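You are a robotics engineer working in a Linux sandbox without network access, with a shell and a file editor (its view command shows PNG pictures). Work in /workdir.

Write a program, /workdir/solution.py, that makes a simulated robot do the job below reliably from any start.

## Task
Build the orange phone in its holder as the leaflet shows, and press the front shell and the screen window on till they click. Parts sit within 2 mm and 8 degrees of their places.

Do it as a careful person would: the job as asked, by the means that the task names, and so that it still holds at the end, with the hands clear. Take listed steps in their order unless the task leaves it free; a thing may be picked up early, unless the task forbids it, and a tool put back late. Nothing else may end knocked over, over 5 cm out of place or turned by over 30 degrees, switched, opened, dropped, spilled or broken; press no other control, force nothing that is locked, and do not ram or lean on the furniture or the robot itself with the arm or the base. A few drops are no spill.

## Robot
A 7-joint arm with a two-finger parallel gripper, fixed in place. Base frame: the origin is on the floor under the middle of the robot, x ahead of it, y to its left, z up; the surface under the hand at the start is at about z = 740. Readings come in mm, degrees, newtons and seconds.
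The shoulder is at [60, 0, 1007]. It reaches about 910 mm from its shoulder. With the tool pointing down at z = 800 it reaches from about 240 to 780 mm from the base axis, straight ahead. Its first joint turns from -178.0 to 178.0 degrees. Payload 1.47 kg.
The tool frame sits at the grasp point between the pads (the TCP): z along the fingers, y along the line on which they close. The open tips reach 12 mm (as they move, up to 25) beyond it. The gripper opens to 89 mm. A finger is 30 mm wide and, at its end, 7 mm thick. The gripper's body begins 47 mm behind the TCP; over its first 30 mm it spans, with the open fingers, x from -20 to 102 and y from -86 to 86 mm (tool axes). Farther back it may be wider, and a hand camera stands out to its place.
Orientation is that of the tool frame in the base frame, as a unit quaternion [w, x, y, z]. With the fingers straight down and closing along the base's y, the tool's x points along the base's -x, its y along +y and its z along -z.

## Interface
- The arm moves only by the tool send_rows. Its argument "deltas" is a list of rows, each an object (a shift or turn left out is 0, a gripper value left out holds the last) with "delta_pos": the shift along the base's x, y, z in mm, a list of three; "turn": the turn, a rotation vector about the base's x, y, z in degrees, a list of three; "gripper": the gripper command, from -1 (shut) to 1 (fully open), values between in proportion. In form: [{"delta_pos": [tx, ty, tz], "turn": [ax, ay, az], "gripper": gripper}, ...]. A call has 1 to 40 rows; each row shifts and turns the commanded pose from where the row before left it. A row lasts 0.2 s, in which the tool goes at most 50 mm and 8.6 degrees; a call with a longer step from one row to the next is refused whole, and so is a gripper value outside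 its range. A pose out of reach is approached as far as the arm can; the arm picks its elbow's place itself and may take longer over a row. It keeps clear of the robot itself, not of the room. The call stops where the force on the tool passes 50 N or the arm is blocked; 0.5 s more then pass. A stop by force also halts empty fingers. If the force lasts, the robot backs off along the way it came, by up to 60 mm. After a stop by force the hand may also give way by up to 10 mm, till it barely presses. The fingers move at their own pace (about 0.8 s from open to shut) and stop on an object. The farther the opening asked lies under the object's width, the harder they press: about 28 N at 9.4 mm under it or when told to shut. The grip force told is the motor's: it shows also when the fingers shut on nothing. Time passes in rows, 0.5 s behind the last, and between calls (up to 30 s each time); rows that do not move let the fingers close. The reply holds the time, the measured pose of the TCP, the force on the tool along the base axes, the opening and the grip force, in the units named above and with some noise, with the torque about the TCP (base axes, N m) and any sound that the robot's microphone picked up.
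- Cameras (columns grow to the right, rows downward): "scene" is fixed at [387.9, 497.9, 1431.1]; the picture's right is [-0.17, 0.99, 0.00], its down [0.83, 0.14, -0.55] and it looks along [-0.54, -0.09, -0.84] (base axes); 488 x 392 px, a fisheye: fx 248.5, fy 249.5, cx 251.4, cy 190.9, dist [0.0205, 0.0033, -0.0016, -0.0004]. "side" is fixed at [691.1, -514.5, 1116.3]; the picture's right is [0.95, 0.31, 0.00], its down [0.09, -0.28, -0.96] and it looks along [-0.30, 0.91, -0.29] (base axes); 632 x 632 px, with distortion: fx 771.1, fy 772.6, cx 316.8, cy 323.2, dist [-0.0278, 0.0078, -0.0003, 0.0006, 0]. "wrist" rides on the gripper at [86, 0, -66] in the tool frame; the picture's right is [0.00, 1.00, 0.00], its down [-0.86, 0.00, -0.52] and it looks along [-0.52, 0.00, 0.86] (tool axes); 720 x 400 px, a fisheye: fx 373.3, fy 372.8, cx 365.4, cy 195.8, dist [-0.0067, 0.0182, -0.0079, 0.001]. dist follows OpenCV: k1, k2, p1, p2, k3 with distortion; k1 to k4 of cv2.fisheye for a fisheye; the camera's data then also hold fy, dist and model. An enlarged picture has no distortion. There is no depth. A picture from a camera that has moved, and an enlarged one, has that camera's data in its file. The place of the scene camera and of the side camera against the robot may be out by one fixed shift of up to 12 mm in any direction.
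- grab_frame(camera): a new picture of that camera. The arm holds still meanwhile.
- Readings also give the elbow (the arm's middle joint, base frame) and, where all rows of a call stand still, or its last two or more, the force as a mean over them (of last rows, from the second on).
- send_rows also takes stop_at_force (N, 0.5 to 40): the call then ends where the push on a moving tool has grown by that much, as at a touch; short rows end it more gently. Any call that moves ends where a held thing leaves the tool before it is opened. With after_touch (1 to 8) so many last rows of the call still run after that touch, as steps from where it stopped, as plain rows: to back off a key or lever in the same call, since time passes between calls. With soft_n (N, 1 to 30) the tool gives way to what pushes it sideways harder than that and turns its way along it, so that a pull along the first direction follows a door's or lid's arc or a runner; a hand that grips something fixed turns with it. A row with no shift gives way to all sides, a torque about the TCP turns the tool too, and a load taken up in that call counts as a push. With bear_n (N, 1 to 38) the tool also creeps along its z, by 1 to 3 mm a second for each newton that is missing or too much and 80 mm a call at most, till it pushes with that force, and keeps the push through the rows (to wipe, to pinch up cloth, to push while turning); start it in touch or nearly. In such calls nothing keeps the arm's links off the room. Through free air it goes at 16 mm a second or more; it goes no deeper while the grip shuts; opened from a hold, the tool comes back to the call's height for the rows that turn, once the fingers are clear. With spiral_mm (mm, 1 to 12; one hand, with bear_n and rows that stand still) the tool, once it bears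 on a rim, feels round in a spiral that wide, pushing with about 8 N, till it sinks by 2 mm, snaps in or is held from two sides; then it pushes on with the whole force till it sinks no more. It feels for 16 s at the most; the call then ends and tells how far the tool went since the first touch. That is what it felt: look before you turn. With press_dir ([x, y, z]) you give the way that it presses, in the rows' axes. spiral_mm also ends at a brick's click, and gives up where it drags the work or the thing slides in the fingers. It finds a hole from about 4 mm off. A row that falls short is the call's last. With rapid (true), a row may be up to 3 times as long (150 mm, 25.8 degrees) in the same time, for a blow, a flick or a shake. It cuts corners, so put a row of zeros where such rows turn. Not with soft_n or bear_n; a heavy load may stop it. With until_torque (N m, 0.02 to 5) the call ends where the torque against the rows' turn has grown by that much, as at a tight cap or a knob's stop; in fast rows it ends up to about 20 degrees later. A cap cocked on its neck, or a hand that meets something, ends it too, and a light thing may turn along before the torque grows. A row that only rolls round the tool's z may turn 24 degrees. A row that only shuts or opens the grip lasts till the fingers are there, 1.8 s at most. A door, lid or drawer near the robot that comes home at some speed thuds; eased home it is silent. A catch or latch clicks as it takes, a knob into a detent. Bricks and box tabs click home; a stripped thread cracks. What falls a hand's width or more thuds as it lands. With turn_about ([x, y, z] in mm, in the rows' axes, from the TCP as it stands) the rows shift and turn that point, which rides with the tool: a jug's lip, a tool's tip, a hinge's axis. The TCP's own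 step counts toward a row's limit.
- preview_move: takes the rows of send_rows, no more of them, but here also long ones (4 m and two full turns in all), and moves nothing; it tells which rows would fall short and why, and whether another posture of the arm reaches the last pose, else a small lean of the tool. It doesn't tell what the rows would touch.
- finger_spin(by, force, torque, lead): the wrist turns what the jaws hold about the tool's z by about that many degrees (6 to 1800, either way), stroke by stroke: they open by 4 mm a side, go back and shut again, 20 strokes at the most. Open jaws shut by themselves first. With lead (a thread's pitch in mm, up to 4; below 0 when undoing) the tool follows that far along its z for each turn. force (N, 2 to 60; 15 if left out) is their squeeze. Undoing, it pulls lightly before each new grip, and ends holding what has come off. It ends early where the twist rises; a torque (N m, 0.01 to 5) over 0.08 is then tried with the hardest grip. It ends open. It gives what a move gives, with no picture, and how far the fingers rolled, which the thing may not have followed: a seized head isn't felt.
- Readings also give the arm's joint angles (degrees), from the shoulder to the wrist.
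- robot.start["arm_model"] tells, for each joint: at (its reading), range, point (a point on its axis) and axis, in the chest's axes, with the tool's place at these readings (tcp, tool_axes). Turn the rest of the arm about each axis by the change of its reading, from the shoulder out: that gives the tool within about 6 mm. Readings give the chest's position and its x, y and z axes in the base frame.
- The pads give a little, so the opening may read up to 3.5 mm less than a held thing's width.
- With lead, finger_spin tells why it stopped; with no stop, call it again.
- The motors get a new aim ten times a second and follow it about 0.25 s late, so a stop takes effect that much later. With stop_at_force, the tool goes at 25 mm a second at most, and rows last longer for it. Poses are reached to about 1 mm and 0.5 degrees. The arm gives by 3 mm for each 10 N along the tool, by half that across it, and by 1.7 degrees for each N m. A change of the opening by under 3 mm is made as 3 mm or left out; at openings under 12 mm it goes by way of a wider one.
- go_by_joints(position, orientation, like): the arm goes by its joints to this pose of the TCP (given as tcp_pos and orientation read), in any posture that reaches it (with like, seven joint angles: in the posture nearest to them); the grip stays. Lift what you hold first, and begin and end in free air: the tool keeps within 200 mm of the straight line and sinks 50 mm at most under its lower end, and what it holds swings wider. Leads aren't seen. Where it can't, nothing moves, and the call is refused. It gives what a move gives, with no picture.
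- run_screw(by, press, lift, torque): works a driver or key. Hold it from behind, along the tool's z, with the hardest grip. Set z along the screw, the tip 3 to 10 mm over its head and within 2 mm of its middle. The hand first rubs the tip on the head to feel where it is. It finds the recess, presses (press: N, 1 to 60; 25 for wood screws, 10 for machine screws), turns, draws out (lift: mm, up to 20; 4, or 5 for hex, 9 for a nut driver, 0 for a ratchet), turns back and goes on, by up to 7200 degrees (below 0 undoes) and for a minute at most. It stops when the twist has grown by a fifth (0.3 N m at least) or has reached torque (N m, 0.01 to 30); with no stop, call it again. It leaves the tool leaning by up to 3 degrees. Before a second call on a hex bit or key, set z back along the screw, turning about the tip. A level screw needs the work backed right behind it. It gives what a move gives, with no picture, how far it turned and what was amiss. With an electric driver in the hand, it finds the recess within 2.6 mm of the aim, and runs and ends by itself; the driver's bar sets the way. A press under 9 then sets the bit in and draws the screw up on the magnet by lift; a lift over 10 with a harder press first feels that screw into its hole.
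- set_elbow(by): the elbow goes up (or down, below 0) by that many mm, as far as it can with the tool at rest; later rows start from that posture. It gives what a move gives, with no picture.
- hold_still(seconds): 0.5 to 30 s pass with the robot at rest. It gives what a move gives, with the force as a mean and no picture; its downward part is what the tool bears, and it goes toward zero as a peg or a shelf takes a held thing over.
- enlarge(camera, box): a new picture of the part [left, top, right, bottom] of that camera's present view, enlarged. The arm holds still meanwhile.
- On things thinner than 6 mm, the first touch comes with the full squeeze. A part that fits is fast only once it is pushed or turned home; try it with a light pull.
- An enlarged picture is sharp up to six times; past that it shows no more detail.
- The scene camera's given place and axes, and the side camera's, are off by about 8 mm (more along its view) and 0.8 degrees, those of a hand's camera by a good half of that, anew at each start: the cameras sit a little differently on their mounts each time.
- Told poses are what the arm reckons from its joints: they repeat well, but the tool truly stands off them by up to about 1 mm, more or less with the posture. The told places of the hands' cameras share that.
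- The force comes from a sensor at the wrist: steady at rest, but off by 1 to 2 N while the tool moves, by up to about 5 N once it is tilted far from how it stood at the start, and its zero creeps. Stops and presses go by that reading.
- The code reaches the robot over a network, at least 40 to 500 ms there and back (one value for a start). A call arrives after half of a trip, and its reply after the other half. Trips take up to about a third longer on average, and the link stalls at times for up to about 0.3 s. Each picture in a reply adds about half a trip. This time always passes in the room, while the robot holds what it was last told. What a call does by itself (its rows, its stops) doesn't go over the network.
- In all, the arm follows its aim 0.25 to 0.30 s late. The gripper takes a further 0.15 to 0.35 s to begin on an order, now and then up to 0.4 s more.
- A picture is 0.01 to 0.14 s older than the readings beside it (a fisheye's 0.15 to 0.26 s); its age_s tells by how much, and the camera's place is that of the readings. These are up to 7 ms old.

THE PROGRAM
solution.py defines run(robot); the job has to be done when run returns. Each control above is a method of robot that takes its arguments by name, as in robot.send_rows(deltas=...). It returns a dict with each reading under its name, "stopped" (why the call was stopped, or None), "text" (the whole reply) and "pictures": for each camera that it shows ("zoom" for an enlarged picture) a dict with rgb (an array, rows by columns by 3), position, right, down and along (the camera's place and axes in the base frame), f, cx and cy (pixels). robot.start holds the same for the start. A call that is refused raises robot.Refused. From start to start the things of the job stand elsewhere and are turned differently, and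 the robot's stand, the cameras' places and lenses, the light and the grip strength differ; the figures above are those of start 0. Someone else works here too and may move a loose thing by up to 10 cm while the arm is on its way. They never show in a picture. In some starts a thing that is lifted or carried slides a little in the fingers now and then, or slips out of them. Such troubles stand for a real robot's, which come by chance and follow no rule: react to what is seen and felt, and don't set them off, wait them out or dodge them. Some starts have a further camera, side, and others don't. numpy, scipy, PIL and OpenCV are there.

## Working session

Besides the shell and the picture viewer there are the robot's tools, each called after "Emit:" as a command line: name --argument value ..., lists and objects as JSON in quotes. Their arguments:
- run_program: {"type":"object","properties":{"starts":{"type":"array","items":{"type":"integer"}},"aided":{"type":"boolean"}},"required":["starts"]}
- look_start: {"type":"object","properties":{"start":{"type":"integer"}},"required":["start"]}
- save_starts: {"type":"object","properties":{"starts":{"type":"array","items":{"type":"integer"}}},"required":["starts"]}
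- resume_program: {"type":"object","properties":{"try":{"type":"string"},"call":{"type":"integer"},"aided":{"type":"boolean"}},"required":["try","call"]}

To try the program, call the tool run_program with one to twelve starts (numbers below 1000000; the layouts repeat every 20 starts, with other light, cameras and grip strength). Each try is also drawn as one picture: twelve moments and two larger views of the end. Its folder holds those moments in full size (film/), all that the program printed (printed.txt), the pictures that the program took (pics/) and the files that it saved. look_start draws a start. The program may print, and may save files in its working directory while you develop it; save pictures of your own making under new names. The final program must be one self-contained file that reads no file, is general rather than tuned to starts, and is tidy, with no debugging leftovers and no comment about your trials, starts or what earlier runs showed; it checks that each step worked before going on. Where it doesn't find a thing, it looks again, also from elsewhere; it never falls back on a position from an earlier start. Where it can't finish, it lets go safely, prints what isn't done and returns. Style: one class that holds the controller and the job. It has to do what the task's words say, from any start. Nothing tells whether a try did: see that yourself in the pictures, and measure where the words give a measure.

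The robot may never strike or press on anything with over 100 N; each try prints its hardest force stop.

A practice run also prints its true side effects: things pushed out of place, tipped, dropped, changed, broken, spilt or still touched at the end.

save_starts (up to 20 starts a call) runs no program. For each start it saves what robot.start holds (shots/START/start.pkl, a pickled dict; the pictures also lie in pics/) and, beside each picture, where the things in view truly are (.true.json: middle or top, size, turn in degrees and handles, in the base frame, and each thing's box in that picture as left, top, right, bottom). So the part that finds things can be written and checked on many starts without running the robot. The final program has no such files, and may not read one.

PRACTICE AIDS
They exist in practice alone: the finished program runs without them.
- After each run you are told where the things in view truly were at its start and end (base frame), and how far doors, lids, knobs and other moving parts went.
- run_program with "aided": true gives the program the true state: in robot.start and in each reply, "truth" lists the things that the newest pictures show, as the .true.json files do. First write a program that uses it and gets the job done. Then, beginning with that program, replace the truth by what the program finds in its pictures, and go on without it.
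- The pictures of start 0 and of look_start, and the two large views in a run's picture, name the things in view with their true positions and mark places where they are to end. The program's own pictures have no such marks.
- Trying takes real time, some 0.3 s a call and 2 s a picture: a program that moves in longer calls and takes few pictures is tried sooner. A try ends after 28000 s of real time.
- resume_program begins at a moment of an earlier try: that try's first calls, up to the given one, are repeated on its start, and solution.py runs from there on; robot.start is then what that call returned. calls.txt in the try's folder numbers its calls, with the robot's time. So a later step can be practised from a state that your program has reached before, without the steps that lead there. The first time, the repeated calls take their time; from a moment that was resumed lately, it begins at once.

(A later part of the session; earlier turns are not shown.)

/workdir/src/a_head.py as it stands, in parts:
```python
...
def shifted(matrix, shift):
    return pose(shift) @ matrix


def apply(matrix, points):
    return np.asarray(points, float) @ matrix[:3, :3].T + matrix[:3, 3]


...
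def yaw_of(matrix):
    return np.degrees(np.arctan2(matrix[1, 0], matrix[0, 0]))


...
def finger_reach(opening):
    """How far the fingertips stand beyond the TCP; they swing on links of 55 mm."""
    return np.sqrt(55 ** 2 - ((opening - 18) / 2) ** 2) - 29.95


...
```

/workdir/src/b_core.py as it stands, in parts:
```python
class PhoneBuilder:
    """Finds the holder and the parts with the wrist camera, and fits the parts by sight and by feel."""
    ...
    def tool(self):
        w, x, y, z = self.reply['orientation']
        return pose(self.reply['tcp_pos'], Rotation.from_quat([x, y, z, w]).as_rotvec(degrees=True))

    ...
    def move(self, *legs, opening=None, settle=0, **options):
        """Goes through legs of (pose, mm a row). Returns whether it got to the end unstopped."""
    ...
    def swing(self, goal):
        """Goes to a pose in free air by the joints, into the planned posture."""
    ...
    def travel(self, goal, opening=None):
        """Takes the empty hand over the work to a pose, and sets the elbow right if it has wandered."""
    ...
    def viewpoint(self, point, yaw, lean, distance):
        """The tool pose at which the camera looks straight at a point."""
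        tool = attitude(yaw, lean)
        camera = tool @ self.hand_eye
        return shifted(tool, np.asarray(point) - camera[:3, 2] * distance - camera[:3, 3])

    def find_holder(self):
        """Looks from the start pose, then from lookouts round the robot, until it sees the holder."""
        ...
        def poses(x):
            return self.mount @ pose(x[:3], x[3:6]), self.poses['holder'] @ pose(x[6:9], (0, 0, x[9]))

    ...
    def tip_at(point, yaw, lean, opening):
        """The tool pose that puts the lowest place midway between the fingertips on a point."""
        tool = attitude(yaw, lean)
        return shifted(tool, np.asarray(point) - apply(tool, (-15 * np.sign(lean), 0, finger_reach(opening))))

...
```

```bash
cd /workdir/src && sed -n '18,40p' ../runs/012_start6/calls.txt | tr '\n' ';'; cat > z_touch.py <<'E'

np.set_printoptions(precision=2,suppress=True,linewidth=170)
def run(robot):
    b=PhoneBuilder(robot); b.find_holder(); H=b.poses['holder']
    b.swing(b.viewpoint(apply(H,(0,-40,0)),yaw_of(H),20,330))
    def show(t): r=b.reply; print(t,r['tcp_pos'],'tip %.2f'%apply(b.tool(),[(x,0,finger_reach(-2)) for x in(-15,15)])[:,2].min(),r['contact_force'],r['stopped'],r['clock'])
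    for lean in (0,25):
        g=H@b.tip_at((0,-20,4),0,lean,-2); b.travel(g,opening=0); show('free')
        for force,step in ((1,.5),(2,.5),(3,.5),(2,1),(3,1),(5,.5)):
            b.move((g,3),settle=2); show(' up')
            for k in range(2):
                b.move((shifted(b.aim,(0,0,-7)),step),stop_at_force=force); show('  F%g s%g'%(force,step))
            b.move(settle=3); show('  rest')
        print(b.reply['text'])
        b.move((g,3),settle=2); b.move((shifted(g,(0,0,-5.2)),.5),settle=2); show('plain 1.2 under')
        b.move((g,3),settle=2); b.move((shifted(g,(0,0,-2.5)),.5),settle=2); b.move(settle=12,bear_n=2); show('bear 2'); b.aim=b.tool()
        b.move((g,3),settle=2); show('up')
E
cat a_head.py b_core.py z_touch.py > ../solution.py
```

```text
18 38.1 s send_rows;19 41.1 s send_rows;20 42.4 s send_rows;21 43.7 s send_rows;22 44.9 s send_rows;23 46.2 s send_rows;24 47.4 s send_rows;25 48.7 s send_rows;26 50.0 s send_rows;27 51.3 s send_rows;28 52.6 s send_rows;29 53.9 s send_rows;30 55.2 s send_rows;31 56.5 s send_rows;32 57.8 s send_rows;33 59.0 s send_rows;34 60.2 s send_rows;35 61.4 s send_rows;36 62.7 s send_rows;37 64.0 s send_rows;38 65.2 s send_rows;39 66.5 s send_rows;40 67.8 s send_rows;
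```

Emit:
run_program --starts '[6]'

```text
start 6: the program ran to its end; ended at 114 s after 65 calls; force stops 0; side effects: none; picture: runs/013_start6/film.png
truly, at the start (base frame, mm): rear housing middle [513.0, 36.0, 752.0], turned -88.0 degrees; phone cell middle [547.0, -281.0, 756.0], turned -91.0 degrees; ringer middle [551.0, -341.0, 756.0], turned -91.0 degrees; vibrator motor middle [415.0, -283.0, 756.0], turned -91.0 degrees; rear camera middle [415.0, -343.0, 756.0], turned -91.0 degrees; torch diode middle [365.0, -283.0, 756.0], turned -91.0 degrees; torch diode middle [365.0, -343.0, 756.0], turned -91.0 degrees; earphone connector middle [410.0, -403.0, 756.0], turned -91.0 degrees; aerial strip middle [471.0, -308.0, 756.0], turned -91.0 degrees; charging connector middle [362.0, -403.0, 756.0], turned -91.0 degrees; mouthpiece capsule middle [315.0, -282.0, 756.0], turned -91.0 degrees; main board middle [514.0, -406.0, 754.0], turned -91.0 degrees; phone screen middle [387.0, 31.0, 755.0], turned -88.0 degrees; earpiece middle [315.0, -342.0, 755.0], turned -91.0 degrees; call key strip middle [317.0, -64.0, 757.0], turned -88.0 degrees; number pad middle [310.0, 28.0, 757.0], turned -88.0 degrees
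truly, at the end (base frame, mm): rear housing middle [513.0, 36.0, 752.0], turned -88.0 degrees; phone cell middle [547.0, -281.0, 756.0], turned -91.0 degrees; ringer middle [551.0, -341.0, 756.0], turned -91.0 degrees; vibrator motor middle [415.0, -283.0, 756.0], turned -91.0 degrees; rear camera middle [415.0, -343.0, 756.0], turned -91.0 degrees; torch diode middle [365.0, -283.0, 756.0], turned -91.0 degrees; torch diode middle [365.0, -343.0, 756.0], turned -91.0 degrees; earphone connector middle [410.0, -403.0, 756.0], turned -91.0 degrees; aerial strip middle [471.0, -308.0, 756.0], turned -91.0 degrees; charging connector middle [362.0, -403.0, 756.0], turned -91.0 degrees; mouthpiece capsule middle [315.0, -282.0, 756.0], turned -91.0 degrees; main board middle [514.0, -406.0, 754.0], turned -91.0 degrees; phone screen middle [387.0, 31.0, 755.0], turned -88.0 degrees; earpiece middle [315.0, -342.0, 755.0], turned -91.0 degrees; call key strip middle [317.0, -64.0, 757.0], turned -88.0 degrees; number pad middle [310.0, 28.0, 757.0], turned -88.0 degrees
es on the row's line, as far along as the tool got 82.1
  rest [443.9, -185.8, 779.3] tip 751.07 [-0.1, -0.5, -1.5] None 83.4
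 up [442.6, -185.4, 781.9] tip 753.70 [0.2, -0.6, -1.6] None 84.7
  F2 s1 [442.8, -185.1, 779.4] tip 751.20 [-0.1, -0.5, -1.3] stopped in row 5: the force on the tool changed by as much as was asked; the commanded pose now lies on the row's line, as far along as the tool got 86.4
  F2 s1 [442.7, -185.1, 779.4] tip 751.20 [-0.1, -0.6, -1.3] stopped in row 3: the force on the tool changed by as much as was asked; the commanded pose now lies on the row's line, as far along as the tool got 87.6
  rest [442.8, -185.1, 779.4] tip 751.20 [-0.1, -0.4, -1.5] None 88.9
 up [443.5, -186.0, 782.1] tip 753.90 [-0.5, -0.1, -1.2] None 90.2
  F3 s1 [443.7, -186.1, 779.4] tip 751.20 [-0.2, -0.4, -1.1] stopped in row 5: the force on the tool changed by as much as was asked; the commanded pose now lies on the row's line, as far along as the tool got 91.9
  F3 s1 [443.6, -186.1, 779.4] tip 751.20 [-0.2, -0.5, -1.1] stopped in row 3: the force on the tool changed by as much as was asked; the commanded pose now lies on the row's line, as far along as the tool got 93.1
  rest [443.7, -186.1, 779.4] tip 751.20 [-0.1, -0.6, -1.6] None 94.5
 up [443.6, -186.3, 781.8] tip 753.57 [0.2, -0.7, -1.8] None 95.8
  F5 s0.5 [443.5, -186.2, 779.5] tip 751.27 [-0.1, -0.1, -1.1] stopped in row 8: the force on the tool changed by as much as was asked; the commanded pose now lies on the row's line, as far along as the tool got 98.1
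  F5 s0.5 [443.5, -186.2, 779.5] tip 751.27 [0.1, 0.0, -1.0] stopped in row 5: the force on the tool changed by as much as was asked; the commanded pose now lies on the row's line, as far along as the tool got 99.8
  rest [443.5, -186.2, 779.5] tip 751.27 [-0.1, -0.2, -1.1] None 101.1
clock: 101.1
tcp_pos: [443.5, -186.2, 779.5]
orientation: [0.0, 0.976, 0.005, 0.219]
contact_force: [-0.1, -0.2, -1.1]
mean force: [0.02, -0.16, -1.18]
torque: [0.03, -0.07, 0.01]
opening: 0.0
grip_force: 22.6
joint angles: [53.6, 37.9, -78.1, 146.0, 98.1, 42.6, -102.1]
elbow: [213.0, 121.1, 1232.1]
joints allow a turn about the tool's z of: [280.0, -70.0]
chest position: [0.0, -0.1, 1006.9]
chest axes: [[1.0, 0.0, 0.0], [0.0, 1.0, 0.0], [0.0, 0.0, 1.0]]
plain 1.2 under [443.3, -185.1, 779.5] tip 751.29 [-2.1, 1.6, 7.1] None 105.7
bear 2 [443.6, -185.4, 779.3] tip 751.09 [-0.5, 0.2, 1.4] None 112.5
up [443.7, -185.3, 780.6] tip 752.38 [0.3, -0.6, -1.5] None 113.8
```

```bash
cd /workdir; ls; ls src runs; cat src/a_head.py
```

```text
Ms.pkl
__pycache__
cal1.py
colours.py
geo.py
geo2.py
geo3.py
he17.npy
he5.npy
lib_explore.py
meas.py
mos.py
mos2.py
pics
runs
sheet.py
shots
solution.py
src
start0
tab.py
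tab2.py
v
vis.py
runs:
002_start5
003_start5
004_start5
005_start5
006_start5
007_start17
008_start17
009_start17
010_start3
010_start4
011_start3
011_start4
012_start10
012_start14
012_start2
012_start4
012_start6
012_start8
013_start6

src:
a_head.py
b_core.py
c_job.py
holders.pkl
mk.sh
t_holder.py
t_ik.py
t_spot.py
z_collect.py
z_dev.py
z_touch.py
"""Builds the orange phone in its holder, part by part as the leaflet shows.

Lengths are in mm and angles in degrees. Poses are 4 x 4 matrices. Every part has its origin in the
middle of its underside, with y toward the earpiece end of the phone and z up.
"""
import cv2
import numpy as np
from scipy.ndimage import gaussian_filter1d
from scipy.optimize import least_squares
from scipy.spatial.transform import Rotation

TABLE = 740.0
MAT_TOP, HOLDER_TOP, POST_TOP = TABLE + 6, TABLE + 10, TABLE + 13

MAT, WOOD, ORANGE, GREEN = (70, 110, 150), (110, 80, 55), (200, 105, 55), (60, 110, 70)
BLACK, GREY, SILVER, GOLD = (50, 50, 50), (140, 140, 135), (205, 200, 190), (215, 175, 80)

# Cues: how the colour changes from just outside an outline to just inside it.
LIGHTER, DARKER = (.33, .33, .33), (-.33, -.33, -.33)
WARMER, COOLER, REDDER = (.5, 0, -.5), (-.5, 0, .5), (1, 0, 0)
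MORE_BLUE, LESS_BLUE, MORE_GREEN, ANY = (0, 0, 1), (0, 0, -1), (0, 1, 0), (0, 0, 0)


def face(x, y, width, length, height, colour, cue, foot=None, corner=.6):
    """A patch of a part as seen from above; a length of 0 makes it a disc.

    Its outline shows at `height`, and at `foot` on the side that faces the camera. Without a cue
    the outline is not measured.
    """
    return dict(x=x, y=y, width=width, length=length, height=height, colour=colour, cue=cue,
                foot=height if foot is None else foot, corner=corner)


HOUSING_POCKETS = {
    'cell': (0, -14, 38, 56), 'motor': (16, 27, 8, 16), 'ringer': (-12, 28, 20, 0),
    'earphone connector': (-19, 47.5, 8, 13), 'camera': (2, 47, 10, 10),
    'left diode': (-11, 60, 9, 9), 'right diode': (11, 60, 9, 9),
    'mouthpiece': (11, -60.3, 8, 0), 'charging connector': (-7, -60.3, 13, 8), 'aerial': (0, -49, 44, 8)}
BOARD_POCKETS = {'earpiece': (0, 58.5, 15, 7), 'screen': (0, 24, 44, 56),
                 'number pad': (0, -43.5, 44, 37), 'call keys': (0, -14.5, 44, 16)}
HOLDER_STOPS = ([(x, y, 7.92, 19.9) for x in (-33.3, 33.3) for y in (-48, 48)]
                + [(0, y, 29.9, 7.92) for y in (-72.3, 72.3)])
DIODE = [face(0, 0, 9, 9, 5.1, SILVER, WARMER, 0, .9), face(0, 0, 6.6, 0, 5.7, GOLD, LESS_BLUE)]

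FACES = {
    'holder': [face(0, 0, 82, 160, 0, SILVER, None)]
    + [face(*stop, 3.3, BLACK, DARKER, 0, 1) for stop in HOLDER_STOPS],
    'housing': [face(0, 0, 58, 136, 6, ORANGE, WARMER, 0, 6), face(0, 0, 54.4, 132.4, 4, GREY, COOLER, 6, 10)]
    + [face(x, y, w + .7, l and l + .7, 4, ORANGE, LESS_BLUE, corner=.8) for x, y, w, l in HOUSING_POCKETS.values()]
    + [face(x, y, 8, 9, 8.4, ORANGE, None) for x in (-22.5, 22.5) for y in (-62, 62)],
    'cell': [face(0, 0, 38, 56, 6, SILVER, REDDER, 0, .9), face(0, 19.7, 38, 16.6, 6, (80, 105, 165), None),
             face(0, -19, 28, 9, 6, GREY, None)]
    + [face(x, 26.3, 3, 3, 6, GOLD, WARMER, corner=.4) for x in (-12, -7, -2)],
    'motor': [face(0, 0, 8, 16, 5.5, (50, 95, 165), (-1, 0, .3), 0, .9), face(0, 0, 5, 7, 5.9, SILVER, REDDER, corner=.4)],
    'ringer': [face(0, 0, 20, 0, 4.6, BLACK, LESS_BLUE, 0), face(0, 0, 15, 0, 6, SILVER, LIGHTER)],
    'earphone connector': [face(0, 0, 8, 13, 5.5, (75, 145, 85), (0, .5, -.5), 0, .9),
                           face(0, 0, 2, 9, 5.9, GOLD, REDDER, corner=.4)],
    'camera': [face(0, 0, 10, 10, 5.5, BLACK, LESS_BLUE, 0, .9), face(0, 0, 7, 7, 5.9, GOLD, REDDER, corner=.4)],
    'left diode': DIODE,
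    'right diode': DIODE,
    'mouthpiece': [face(0, 0, 8, 0, 5.7, (175, 60, 55), WARMER, 0), face(0, 0, 4.5, 0, 5.9, GOLD, MORE_GREEN)],
    'charging connector': [face(0, 0, 13, 8, 5.5, SILVER, REDDER, 0, .9)]
    + [face(x, 0, 1.5, 3.2, 5.9, BLACK, DARKER, corner=.3) for x in (-3.15, 3.15)],
    'aerial': [face(0, 0, 44, 8, 5.5, (205, 160, 60), WARMER, 0, .9)]
    + [face(0, y, 36.2, 1.3, 5.9, ORANGE, (.3, -1, 0), corner=.3) for y in (-2, 2)],
    'board': [face(0, 0, 50, 127, 3, GREEN, (0, .3, -1), 0, 3)]
    + [face(x, y, w + .7, l + .7, 3, GREEN, ANY, corner=1.5) for x, y, w, l in BOARD_POCKETS.values()]
    + [face(x, y, 6.05, 0, 1.5, SILVER, LIGHTER) for x in (-14, 0, 14) for y in (-56.5, -47.85, -39.2, -30.55, -14.5)]
    + [face(x, 60, 3.25, 0, 3, BLACK, ANY) for x in (-21.5, 21.5)],
    'earpiece': [face(0, 0, 15, 7, 3.6, GREY, WARMER, 0, .9), face(0, 0, 11, 3.6, 3.8, BLACK, DARKER, corner=.4)],
    'screen': [face(0, 0, 44, 56, 4, SILVER, REDDER), face(0, 0, 41.6, 52.6, 4, BLACK, DARKER)],
    'number pad': [face(0, 0, 44, 37, 3, GREY, REDDER, 0, .9), face(0, 0, 41.5, 34.5, 7, (85, 85, 85), DARKER, 3, 2.5)]
    + [face(x, y, 2.5, 4, 7, SILVER, None) for x in (-14, 0, 14) for y in (-13, -4.3, 4.3, 13)],
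    'call keys': [face(0, 0, 44, 16, 3, GREY, REDDER, 0, .9), face(0, 0, 41.7, 13.7, 7, (85, 85, 85), DARKER, 3, 2.5),
                  face(0, 0, 7, 3, 7, SILVER, None)],
    'shell': [face(0, 0, 58, 136, 9.9, BLACK, LESS_BLUE, 0, 7), face(0, 24, 53, 59.4, 11.05, ORANGE, WARMER, 9.9, 3),
              face(0, 24, 48, 56.8, 9.9, BLACK, COOLER, 11.05, 1.5)]
    + [face(0, y, w, l, 8.1, MAT, MORE_BLUE, 9.9, 1.5)
       for y, w, l in ((-43.5, 42.8, 35.85), (-14.5, 42.8, 14.9), (24, 39.85, 49.85))]
    + [face(0, y, 12, .7, 9.9, SILVER, LIGHTER, corner=.3) for y in (58, 59.6, 61.2)],
    'window': [face(0, 0, 46.8, 55.9, 1, (115, 128, 145), REDDER, 0)],
}

SIZES = {name: (faces[0]['width'], faces[0]['length'] or faces[0]['width'], round(max(f['height'] for f in faces)))
         for name, faces in FACES.items()}

# Solid blocks (x, y, width, length, bottom, top) of the things that aren't simply a box.
BLOCKS = {
    'holder': [(0, 0, 82, 160, -10, 0)] + [(*stop, 0, 3.3) for stop in HOLDER_STOPS],
    'housing': [(0, 0, 58, 136, 0, 4)]
    + [block for s in (-1, 1) for block in (
        (28.1 * s, 0, 1.8, 136, 0, 6), (0, 67.1 * s, 58, 1.8, 0, 6), (22.5 * s, 62, 8, 9, 0, 8.4),
        (22.5 * s, -62, 8, 9, 0, 8.4), (21.5 * s, 60, 2.4, 2.4, 0, 13), (26 * s, -60, 1.6, 6, 0, 12))],
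    'shell': [(0, 0, 58, 136, 0, 9.9)]
    + [block for s in (-1, 1) for block in ((25.25 * s, 24, 2.5, 59.4, 0, 11.05), (0, 24 + 29.05 * s, 53, 1.3, 0, 11.05))],
}

# The leaflet's steps: what each part goes on, where it sits there, and the height of the edge it has to pass.
STEPS = {
    'housing': ('holder', (0, 0, 0), 3.3),
    **{name: ('housing', (*HOUSING_POCKETS[name][:2], 2), 4) for name in HOUSING_POCKETS},
    'board': ('housing', (0, 0, 8.4), 13),
    **{name: ('board', (*BOARD_POCKETS[name][:2], 1.5), 3) for name in BOARD_POCKETS},
    'shell': ('housing', (0, 0, 6), 13),
    'window': ('shell', (0, 24, 9.9), 11.05),
}

# How to hold a part: the hand's yaw against it, the leans in order of choice, and the height of the
# fingertips on it. A leaning hand holds by the fingers' lower corners, which keeps them off the neighbours.
ACROSS, ALONG = (0, (25, 30, 35, 20)), (-90, (25, 30, 20))
GRIPS = {
    'housing': (0, (10, 18, 25), 1.5), 'cell': (0, (20, 25, 30, 35), 3.5), 'motor': (*ACROSS, 3.7),
    'ringer': (*ACROSS, 3.2), 'earphone connector': (0, (30, 35, 25), 3.7), 'camera': (*ACROSS, 3.5),
    'left diode': (*ALONG, 3.5), 'right diode': (*ALONG, 3.5), 'mouthpiece': (*ALONG, 3.5),
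    'charging connector': (*ALONG, 3.5), 'aerial': (*ACROSS, 3.7),
    'board': (0, (10, 15, 20, 25, 30), -1.5), 'earpiece': (*ACROSS, 1.9), 'screen': (0, (0, 5, 10), 1.9),
    'number pad': (0, (0, 5, 10), 1.9), 'call keys': (0, (0, 5, 10), 1.9),
    'shell': (0, (10, 18, 25), 3), 'window': (0, (0,), -.2),
}
CARRY_HEIGHT = TABLE + 33


def pose(shift=(0, 0, 0), turn=(0, 0, 0)):
    matrix = np.eye(4)
    matrix[:3, :3] = Rotation.from_rotvec(turn, degrees=True).as_matrix()
    matrix[:3, 3] = shift
    return matrix


def shifted(matrix, shift):
    return pose(shift) @ matrix


def apply(matrix, points):
    return np.asarray(points, float) @ matrix[:3, :3].T + matrix[:3, 3]


def inverse(matrix):
    return np.linalg.inv(matrix)


def turn_of(matrix):
    return Rotation.from_matrix(matrix[:3, :3]).as_rotvec(degrees=True)


def yaw_of(matrix):
    return np.degrees(np.arctan2(matrix[1, 0], matrix[0, 0]))


def level(matrix):
    return pose(matrix[:3, 3], (0, 0, yaw_of(matrix)))


def attitude(yaw, lean):
    """Fingers down and leaning toward the camera's side, which at a yaw of 0 is +y."""
    down = np.eye(4)
    down[:3, :3] = [[0, 1, 0], [1, 0, 0], [0, 0, -1]]
    return pose(turn=(0, 0, yaw)) @ pose(turn=(lean, 0, 0)) @ down


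def finger_reach(opening):
    """How far the fingertips stand beyond the TCP; they swing on links of 55 mm."""
    return np.sqrt(55 ** 2 - ((opening - 18) / 2) ** 2) - 29.95


def blocks_of(name):
    width, length, height = SIZES[name]
    return BLOCKS.get(name, [(0, 0, width, length, 0, height)])


def finger_blocks(opening):
    tip = finger_reach(opening)
    return [block for s in (-1, 1) for block in ((0, s * (opening / 2 + 3.5), 30, 7, tip - 22, tip),
                                                 (0, s * (opening / 2 + 14), 34, 28, -47, tip - 22))]


def outline_of(name):
    """Samples along a part's outlines. Columns: x, y, normal (2), far height, near height, cue (3)."""
    spacing = np.clip(max(SIZES[name]) / 20, .7, 2.5)
    rows = []
    for f in FACES[name]:
        if f['cue'] is None:
            continue
        if f['length']:
            samples = []
            for nx, ny in ((0, 1), (1, 0), (0, -1), (-1, 0)):
                half = (f['width'] if ny else f['length']) / 2 - f['corner']
                for t in np.linspace(-half, half, int(2 * half / spacing) + 2):
                    samples.append((nx * f['width'] / 2 + t * ny, ny * f['length'] / 2 + t * nx, nx, ny))
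        else:
            angles = np.linspace(0, 2 * np.pi, max(8, int(np.pi * f['width'] / spacing)), endpoint=False)
            samples = [(np.cos(a) * f['width'] / 2, np.sin(a) * f['width'] / 2, np.cos(a), np.sin(a)) for a in angles]
        rows += [(x + f['x'], y + f['y'], nx, ny, f['height'], f['foot'], *f['cue']) for x, y, nx, ny in samples]
    return np.array(rows)


def template_of(name, grain):
    """The part from above on its ground, at `grain` mm a pixel."""
    fine = 4 / grain
    columns, rows = (2 * int((side / 2 + 3) / grain) + 1 for side in SIZES[name][:2])
    image = np.full((4 * rows, 4 * columns, 3), WOOD if name == 'holder' else MAT, np.float32)
    y, x = np.mgrid[:4 * rows, :4 * columns]
    x, y = (x + .5 - 2 * columns) / fine, (y + .5 - 2 * rows) / fine
    for f in FACES[name]:
        dx, dy = abs(x - f['x']), abs(y - f['y'])
        inside = (dx < f['width'] / 2) & (dy < f['length'] / 2) if f['length'] else np.hypot(dx, dy) < f['width'] / 2
        image[inside] = f['colour']
    return cv2.GaussianBlur(cv2.resize(image, (columns, rows), interpolation=cv2.INTER_AREA), (0, 0), .8)


def project(view, points):
    local = apply(inverse(view['camera']), points)
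    flat = local[..., :2] / np.maximum(local[..., 2:], 1e-3)
    if view['fisheye'] is not None:
        radius = np.maximum(np.linalg.norm(flat, axis=-1, keepdims=True), 1e-9)
        angle = np.arctan(radius)
        flat = flat / radius * angle * np.polyval([*view['fisheye'][::-1], 1], angle ** 2)
    return view['centre'] + view['focal'] * flat


def sample(image, pixels):
    pixels = pixels.astype(np.float32)
    return cv2.remap(image, pixels[..., 0], pixels[..., 1], cv2.INTER_LINEAR, borderMode=cv2.BORDER_REPLICATE)


def in_picture(view, pixels, margin):
    return ((pixels > margin) & (pixels < np.array(view['image'].shape[1::-1]) - 1 - margin)).all(-1)


def hidden(points, eye, solids, grow=1.):
    """Which points lie behind one of the solids, each a pose with its blocks, as seen from the eye."""
    covered = np.zeros(len(points), bool)
    for where, blocks in solids:
        start, end = apply(inverse(where), points), apply(inverse(where), eye)
        ray = end - start + 1e-9
        for x, y, width, length, bottom, top in blocks:
            low = (np.array([x - width / 2 - grow, y - length / 2 - grow, bottom]) - start) / ray
            high = (np.array([x + width / 2 + grow, y + length / 2 + grow, top - .3]) - start) / ray
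            covered |= np.maximum(np.minimum(low, high).max(1), 0) < np.minimum(np.maximum(low, high).min(1), 1)
    return covered


def contrast(change, cues):
    return np.where(cues.any(-1), (change * cues).sum(-1), np.linalg.norm(change, axis=-1) / 1.7)


def find_edges(view, where, points, normals, cues, reach):
    """Looks across each outline sample for its edge: the pixel found, the normal and the edge's strength."""
    pixels = project(view, apply(where, points))
    along = project(view, apply(where, points + .1 * np.cross((0, 0, 1), normals))) - pixels
    along /= np.linalg.norm(along, axis=1, keepdims=True)
    across = along[:, ::-1] * (-1, 1)
    outward = project(view, apply(where, points + .1 * normals)) - pixels
    across *= np.sign((across * outward).sum(1, keepdims=True))
    steps = np.arange(-round(reach) - 4, round(reach) + 4.1, .5)
    line = pixels[:, None] + across[:, None] * steps[:, None]
    profile = np.mean([sample(view['image'], line + along[:, None] * k) for k in (-3, -1.5, 0, 1.5, 3)], axis=0)
    edge = contrast(-2 * gaussian_filter1d(profile, 2, axis=1, order=1), cues[:, None])
    peaks = (edge >= np.roll(edge, 1, 1)) & (edge >= np.roll(edge, -1, 1))
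    best = np.argmax((edge * peaks * np.exp(-.5 * (steps / reach) ** 2))[:, 8:-8], 1) + 8
    index = np.arange(len(best))
    before, strength, after = edge[index, best - 1], edge[index, best], edge[index, best + 1]
    offset = steps[best] + np.clip(.25 * (before - after) / np.minimum(before - 2 * strength + after, -1e-6), -.5, .5)
    return pixels + across * offset[:, None], across, strength * peaks[index, best]


def fit(view, name, guess, slack, solids=(), span=0., yaws=(0,)):
    """Fits a part's outlines to a picture. Returns its pose and the share of the outline that was found.

    `slack` is how far each of the three shifts and three turns may be off from the guess. `span` and
    `yaws` widen the first search; `solids` may hide the part.
    """
    outline, eye = outline_of(name), view['camera'][:3, 3]
    near = ((apply(inverse(guess), eye)[:2] - outline[:, :2]) * outline[:, 2:4]).sum(1) > 0
    points = np.c_[outline[:, :2], np.where(near, outline[:, 5], outline[:, 4])]
    placed = apply(guess, points)
    seen = in_picture(view, project(view, placed), 8) & ~hidden(placed, eye, solids)
    if seen.sum() < 12:
        return guess, 0.
    points, normals, cues = points[seen], np.c_[outline[seen, 2:4], np.zeros(seen.sum())], outline[seen, 6:]
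    pixel = np.linalg.norm(placed[seen] - eye, axis=1).mean() / view['focal'][0]
    grain = max(.3, 1.5 * pixel, span / 20)
    change = np.zeros(6)
    if span:
        soft = cv2.GaussianBlur(view['image'], (0, 0), max(.7, .5 * grain / pixel))
        ticks = np.arange(-round(span / grain), round(span / grain) + 1) * grain
        shifts = np.array([(x, y, 0) for x in ticks for y in ticks])
        few, best = slice(None, None, 1 + len(points) // 160), -np.inf
        for yaw in yaws:
            inner, outer = (sample(soft, project(view, apply(guess, apply(
                pose(turn=(0, 0, yaw)), points[few] + side * normals[few]) + shifts[:, None])))
                for side in (-grain, grain))
            score = np.tanh(contrast(inner - outer, cues[few]) / 30).mean(1)
            if score.max() > best:
                best, change = score.max(), np.r_[shifts[score.argmax()], 0, 0, yaw]

    def moved(by):
        return guess @ pose(by[:3], by[3:])

    stiffness = np.diag(1 / np.square(slack))
    for reach in np.maximum(np.array([2.5, 1.5, .8, .8]) * grain / pixel, 2):
        edges, across, strength = find_edges(view, moved(change), points, normals, cues, reach)

        def misses(by):
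            return ((project(view, apply(moved(by), points)) - edges) * across).sum(1)

        slope = np.array([misses(change + 1e-3 * axis) - misses(change) for axis in np.eye(6)]).T * 1e3
        for _ in range(5):
            miss = misses(change)
            weight = np.tanh(np.maximum(strength, 0) / 4) ** 2 / (1 + (miss / max(.5, reach / 5)) ** 2)
            weighted = slope.T * weight
            change -= np.linalg.solve(weighted @ slope + stiffness, weighted @ miss + stiffness @ change)
    found = (abs(misses(change)) < max(1., .15 / pixel)) * np.tanh(np.maximum(strength, 0) / 3)
    return moved(change), found.mean()


def spot(view, name, yaws, height, solids=()):
    """Places in a picture that look like the part lying at that height, as (likeness, pose), best first."""
    grain = .7 if max(SIZES[name]) < 25 else 1.4
    template = template_of(name, grain)
    eye, top = view['camera'][:3, 3], height + SIZES[name][2] * (name not in BLOCKS)
    look = view['camera'][:3, 2]
    middle = eye + look * (top - eye[2]) / look[2]
    ticks = np.arange(-view['field'], view['field'], grain)
    grid = np.stack([*np.meshgrid(ticks, ticks), np.zeros((len(ticks),) * 2)], -1)
    corner = np.array(template.shape[1::-1]) // 2
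    found = []
    for yaw in yaws:
        plane = pose(middle, (0, 0, yaw))
        pixels = project(view, apply(plane, grid))
        plan = sample(view['image'], pixels) * view['balance']
        plan[~in_picture(view, pixels, 0)] = MAT
        likeness = cv2.matchTemplate(plan, template, cv2.TM_CCOEFF_NORMED)
        for _ in range(3):
            _, best, _, at = cv2.minMaxLoc(likeness)
            patch = plan[at[1]:at[1] + template.shape[0], at[0]:at[0] + template.shape[1]]
            gain = (patch * template).sum() / (patch * patch).sum()
            unlike = np.sqrt(np.mean((patch * gain - template) ** 2)) / 100
            found.append((best - unlike, plane @ pose((*ticks[at + corner], height - top))))
            cv2.circle(likeness, at, int(corner.min()), -1, -1)
    return sorted(found, key=lambda item: -item[0])
```

```bash
cd /workdir; cat src/b_core.py
```

```text
class PhoneBuilder:
    """Finds the holder and the parts with the wrist camera, and fits the parts by sight and by feel."""

    def __init__(self, robot):
        self.robot = robot
        self.reply = robot.start
        self.aim = self.tool()
        self.lens = robot.start['pictures']['wrist']
        self.mount = inverse(self.aim) @ self.told_camera(self.lens)
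        self.hand_eye = self.mount
        self.balance = np.ones(3, np.float32)
        self.opening = self.reply['opening']
        self.sounds = ''
        self.poses = {}
        self.fitted = []
        self.held = None
        self.overviews = []
        self.emptied = []

    # Moving

    def tool(self):
        w, x, y, z = self.reply['orientation']
        return pose(self.reply['tcp_pos'], Rotation.from_quat([x, y, z, w]).as_rotvec(degrees=True))

    def force(self):
        return np.array(self.reply['contact_force'], float)

    def rows(self, start, goal, step):
        shift, turn = goal[:3, 3] - start[:3, 3], turn_of(goal @ inverse(start))
        count = int(max(1, np.ceil(np.linalg.norm(shift) / step), np.ceil(np.linalg.norm(turn) / 8)))
        return [{'delta_pos': (shift / count).tolist(), 'turn': (turn / count).tolist()}] * count

    def move(self, *legs, opening=None, settle=0, **options):
        """Goes through legs of (pose, mm a row). Returns whether it got to the end unstopped."""
        rows, goal = [], self.aim
        for target, step in legs:
            rows, goal = rows + self.rows(goal, target, step), target
        rows += [{}] * settle
        if opening is not None:
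            self.opening = opening
            rows = [{**row, 'gripper': float(np.clip(opening / 44.5 - 1, -1, 1))} for row in rows or [{}]]
        for first in range(0, len(rows), 40):
            self.reply = self.robot.send_rows(deltas=rows[first:first + 40], **options)
            self.sounds += self.reply['text']
            if self.reply['stopped']:
                self.aim = self.tool()
                return False
        astray = np.linalg.norm(self.tool()[:3, 3] - goal[:3, 3]) > 4 + np.linalg.norm(self.force()) / 2
        self.aim = self.tool() if astray else goal
        return not astray

    def kinematics(self, joints):
        """The tool's pose at these joint angles, the joints' axes and the Jacobian."""
        model, chest = self.robot.start['arm_model'], self.robot.start['chest position']
        link, axes, points = pose(chest), [], []
        for axis, point, turn in zip(np.array(model['axis']), np.array(model['point']), joints - model['at']):
            axes.append(link[:3, :3] @ axis)
            points.append(apply(link, point))
            link = link @ pose(point, axis * turn)
            link[:3, 3] -= link[:3, :3] @ point
        tool = link @ np.r_[np.c_[np.transpose(model['tool_axes']), model['tcp']], [[0, 0, 0, 1]]]
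        return tool, np.array(axes), np.r_[np.cross(axes, tool[:3, 3] - points).T / 300, np.transpose(axes)]

    def posture(self, goal, swivel=40):
        """Joint angles for a pose, or None. The elbow is swung to the left, away from the arm's singular postures."""
        bearing = np.degrees(np.arctan2(goal[1, 3], goal[0, 3] - 60))
        joints = np.array([bearing + 50, 45, -55, 115, 50, 50, (bearing - yaw_of(goal) + 270) % 360 - 220])
        limits = np.array(self.robot.start['arm_model']['range'])
        for _ in range(40):
            tool, axes, jacobian = self.kinematics(joints)
            miss = np.r_[(goal[:3, 3] - tool[:3, 3]) / 300, np.radians(turn_of(goal @ inverse(tool))),
                         -.3 * (np.sin(np.radians(swivel)) + axes[3, 2])]
            if np.linalg.norm(miss) < 2e-3:
                free = (joints > limits[:, 0] + 5).all() and (joints < limits[:, 1] - 5).all()
                return joints if free and np.linalg.svd(jacobian, compute_uv=False)[-1] > .12 else None
            slope = np.r_[jacobian, [np.r_[.3 * np.cross(axes[:3], axes[3])[:, 2], np.zeros(4)]]]
            step = np.degrees(np.linalg.solve(slope.T @ slope + 1e-3 * np.eye(7), slope.T @ miss))
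            joints = joints + step / max(1, abs(step).max() / 15)
        return None

    def swing(self, goal):
        """Goes to a pose in free air by the joints, into the planned posture."""
        x, y, z, w = Rotation.from_matrix(goal[:3, :3]).as_quat()
        for swivel in (40, 25, 10):
            joints = self.posture(goal, swivel)
            if joints is None:
                continue
            try:
                self.reply = self.robot.go_by_joints(position=goal[:3, 3].tolist(), orientation=[w, x, y, z],
                                                     like=joints.tolist())
            except self.robot.Refused:
                continue
            self.aim = self.tool() if self.reply['stopped'] else goal
            return not self.reply['stopped']
        return False

    def travel(self, goal, opening=None):
        """Takes the empty hand over the work to a pose, and sets the elbow right if it has wandered."""
        def raised(tool, height):
            return shifted(tool, (0, 0, max(0, height - tool[2, 3])))

        planned = self.posture(self.aim)
        if planned is not None and abs(planned - self.reply['joint angles']).max() > 18:
            self.move((raised(self.aim, TABLE + 115), 35))
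            self.swing(self.aim)
        if self.aim[2, 3] < TABLE + 55 and opening is not None:
            self.move((raised(self.aim, TABLE + 62), 25))
        return self.move((raised(self.aim, TABLE + 62), 25), (raised(goal, TABLE + 62), 40), (goal, 20),
                         opening=opening, settle=2)

    def touch(self, depth, force=2.):
        """Feels straight down by up to `depth`. Returns whether the hand or its load met something."""
        free, end = self.force()[2], shifted(self.aim, (0, 0, -depth))
        while self.aim[2, 3] > end[2, 3] + .2:
            arrived = self.move((end, .5), stop_at_force=force)
            if self.force()[2] - free > .6:
                return True
            if arrived:
                break
        return False

    # Seeing

    @staticmethod
    def told_camera(picture):
        axes = Rotation.from_matrix(np.c_[picture['right'], picture['down'], picture['along']])
        return pose(picture['position'], axes.as_rotvec(degrees=True))

    def view_of(self, picture, field=200):
        tool = self.told_camera(picture) @ inverse(self.mount)
        return dict(image=picture['rgb'].astype(np.float32), tool=tool, camera=tool @ self.hand_eye,
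                    centre=np.array([picture['cx'], picture['cy']]), field=field, balance=self.balance,
                    focal=np.array([picture['f'], picture.get('fy', picture['f'])]),
                    fisheye=picture['dist'] if picture.get('model') == 'fisheye' else None)

    def photo(self, points, margin=10):
        """An enlarged picture from the wrist that holds these points with a margin in mm."""
        lens = {**self.view_of(self.lens), 'camera': self.tool() @ self.hand_eye}
        limit = np.array(lens['image'].shape[1::-1])
        pixels = project(lens, points).reshape(-1, 2).clip(0, limit)
        pad = margin * lens['focal'][0] / np.linalg.norm(np.mean(points, 0) - lens['camera'][:3, 3])
        half = np.clip(np.ptp(pixels, axis=0).max() / 2 + pad, 62, limit.min() / 2)
        middle = np.clip((pixels.min(0) + pixels.max(0)) / 2, half, limit - half)
        reply = self.robot.enlarge(camera='wrist', box=np.r_[middle - half, middle + half].tolist())
        return self.view_of(reply['pictures']['zoom'])

    def corners(self, name, where):
        width, length, height = SIZES[name]
        return apply(where, [(x * width / 2, y * length / 2, z) for x in (-1, 1) for y in (-1, 1) for z in (0, height)])

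    def fingers(self, view):
        return [(view['tool'], finger_blocks(self.reply['opening']))]

    def viewpoint(self, point, yaw, lean, distance):
        """The tool pose at which the camera looks straight at a point."""
        tool = attitude(yaw, lean)
        camera = tool @ self.hand_eye
        return shifted(tool, np.asarray(point) - camera[:3, 2] * distance - camera[:3, 3])

    def find_holder(self):
        """Looks from the start pose, then from lookouts round the robot, until it sees the holder."""
        view = self.view_of(self.lens, 450)
        start = np.degrees(np.arctan2(self.aim[1, 3], self.aim[0, 3] - 60))
        self.move((shifted(self.aim, (0, 0, max(0, 1100 - self.aim[2, 3]))), 40), opening=89)
        for bearing in sorted((-45, -15, 15, 45, 75), key=lambda b: abs(b - start)) + [None]:
            likeness, guess = spot(view, 'holder', range(-180, 0, 5), HOLDER_TOP)[0]
            where, found = fit(view, 'holder', guess, (10, 10, 1, .3, .3, 5), span=4, yaws=(-2, 0, 2))
            if likeness > .25 and found > .6:
                # The keypad end faces the robot.
                backward = where[:2, 1] @ where[:2, 3] < 0
                self.poses['holder'] = pose((*where[:2, 3], HOLDER_TOP), (0, 0, yaw_of(where) + 180 * backward))
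                return True
            if bearing is not None:
                self.swing(pose((60, 0, 0), (0, 0, bearing - 90)) @ pose((0, 420, 1100)) @ attitude(0, 30))
                self.move(settle=2)
                view = self.view_of(self.robot.grab_frame(camera='wrist')['pictures']['wrist'], 450)
        return False

    def calibrate(self):
        """Measures how the camera sits on the hand, from views of the holder and two touches on it."""
        holder = self.poses['holder']
        self.swing(self.viewpoint(apply(holder, (0, -40, 0)), yaw_of(holder), 20, 330))
        sights, touches = [], []

        def sight(span):
            view = self.photo(self.corners('holder', self.poses['holder']), 5)
            where, found = fit(view, 'holder', self.poses['holder'], (10, 10, 10, 2, 2, 2), self.fingers(view), span, (-1, 0, 1))
            if found > .6:
                sights.append((view['tool'], inverse(view['camera']) @ where))
                self.solve_hand_eye(sights, touches)
            return found > .6

        for yaw, lean in ((0, 25), (60, 25), (0, 45), (-60, 20), (0, 5)):
            holder = self.poses['holder']
            tool = self.viewpoint(holder[:3, 3], yaw_of(holder) + yaw, lean, 190)
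            if self.posture(tool) is not None and self.travel(tool):
                sight(9 if sights else 16)
        for lean in (0, 25):
            tool = self.poses['holder'] @ self.tip_at((0, -30, 0), 0, lean, -2)
            self.travel(shifted(tool, (0, 0, 4)), opening=0)
            if self.touch(9) and sight(3):
                touches.append(sights[-1][1])
                self.solve_hand_eye(sights, touches)
        return len(sights) >= 5 and len(touches) == 2

    def solve_hand_eye(self, sights, touches):
        marks = self.corners('holder', np.eye(4))[::2]
        tips = [(x, 0, finger_reach(-2)) for x in (-15, 15)]

        def poses(x):
            return self.mount @ pose(x[:3], x[3:6]), self.poses['holder'] @ pose(x[6:9], (0, 0, x[9]))

        def misses(x):
            hand_eye, holder = poses(x)
            return np.concatenate(
                [(apply(tool @ hand_eye @ seen, marks) - apply(holder, marks)).ravel() for tool, seen in sights]
                + [[20 * apply(inverse(hand_eye @ seen), tips)[:, 2].min() for seen in touches], x[:3] / 20, x[3:6] / 4])

        self.hand_eye, self.poses['holder'] = poses(least_squares(misses, np.zeros(10)).x)

    @staticmethod
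    def tip_at(point, yaw, lean, opening):
        """The tool pose that puts the lowest place midway between the fingertips on a point."""
        tool = attitude(yaw, lean)
        return shifted(tool, np.asarray(point) - apply(tool, (-15 * np.sign(lean), 0, finger_reach(opening))))

    def survey(self, spots):
        """Takes overview pictures above these places in the holder's frame."""
        holder = self.poses['holder']
        for x, y in spots:
            point = apply(holder, (x, y, 0))
            lean = np.interp(np.hypot(point[0] - 60, point[1]), (250, 450), (10, 31))
            self.travel(self.viewpoint(point, yaw_of(holder), lean, 290), opening=89)
            view = self.photo(apply(pose(point), [(-200, -200, 0), (200, 200, 0)]))
            colours = view['image'][::4, ::4].reshape(-1, 3)
            mat = colours[colours[:, 2] > 1.5 * colours[:, 0] + 10]
            if len(mat) > 1000:
                view['balance'] = self.balance = (MAT / np.median(mat, axis=0)).astype(np.float32)
            self.overviews.append(view)
```

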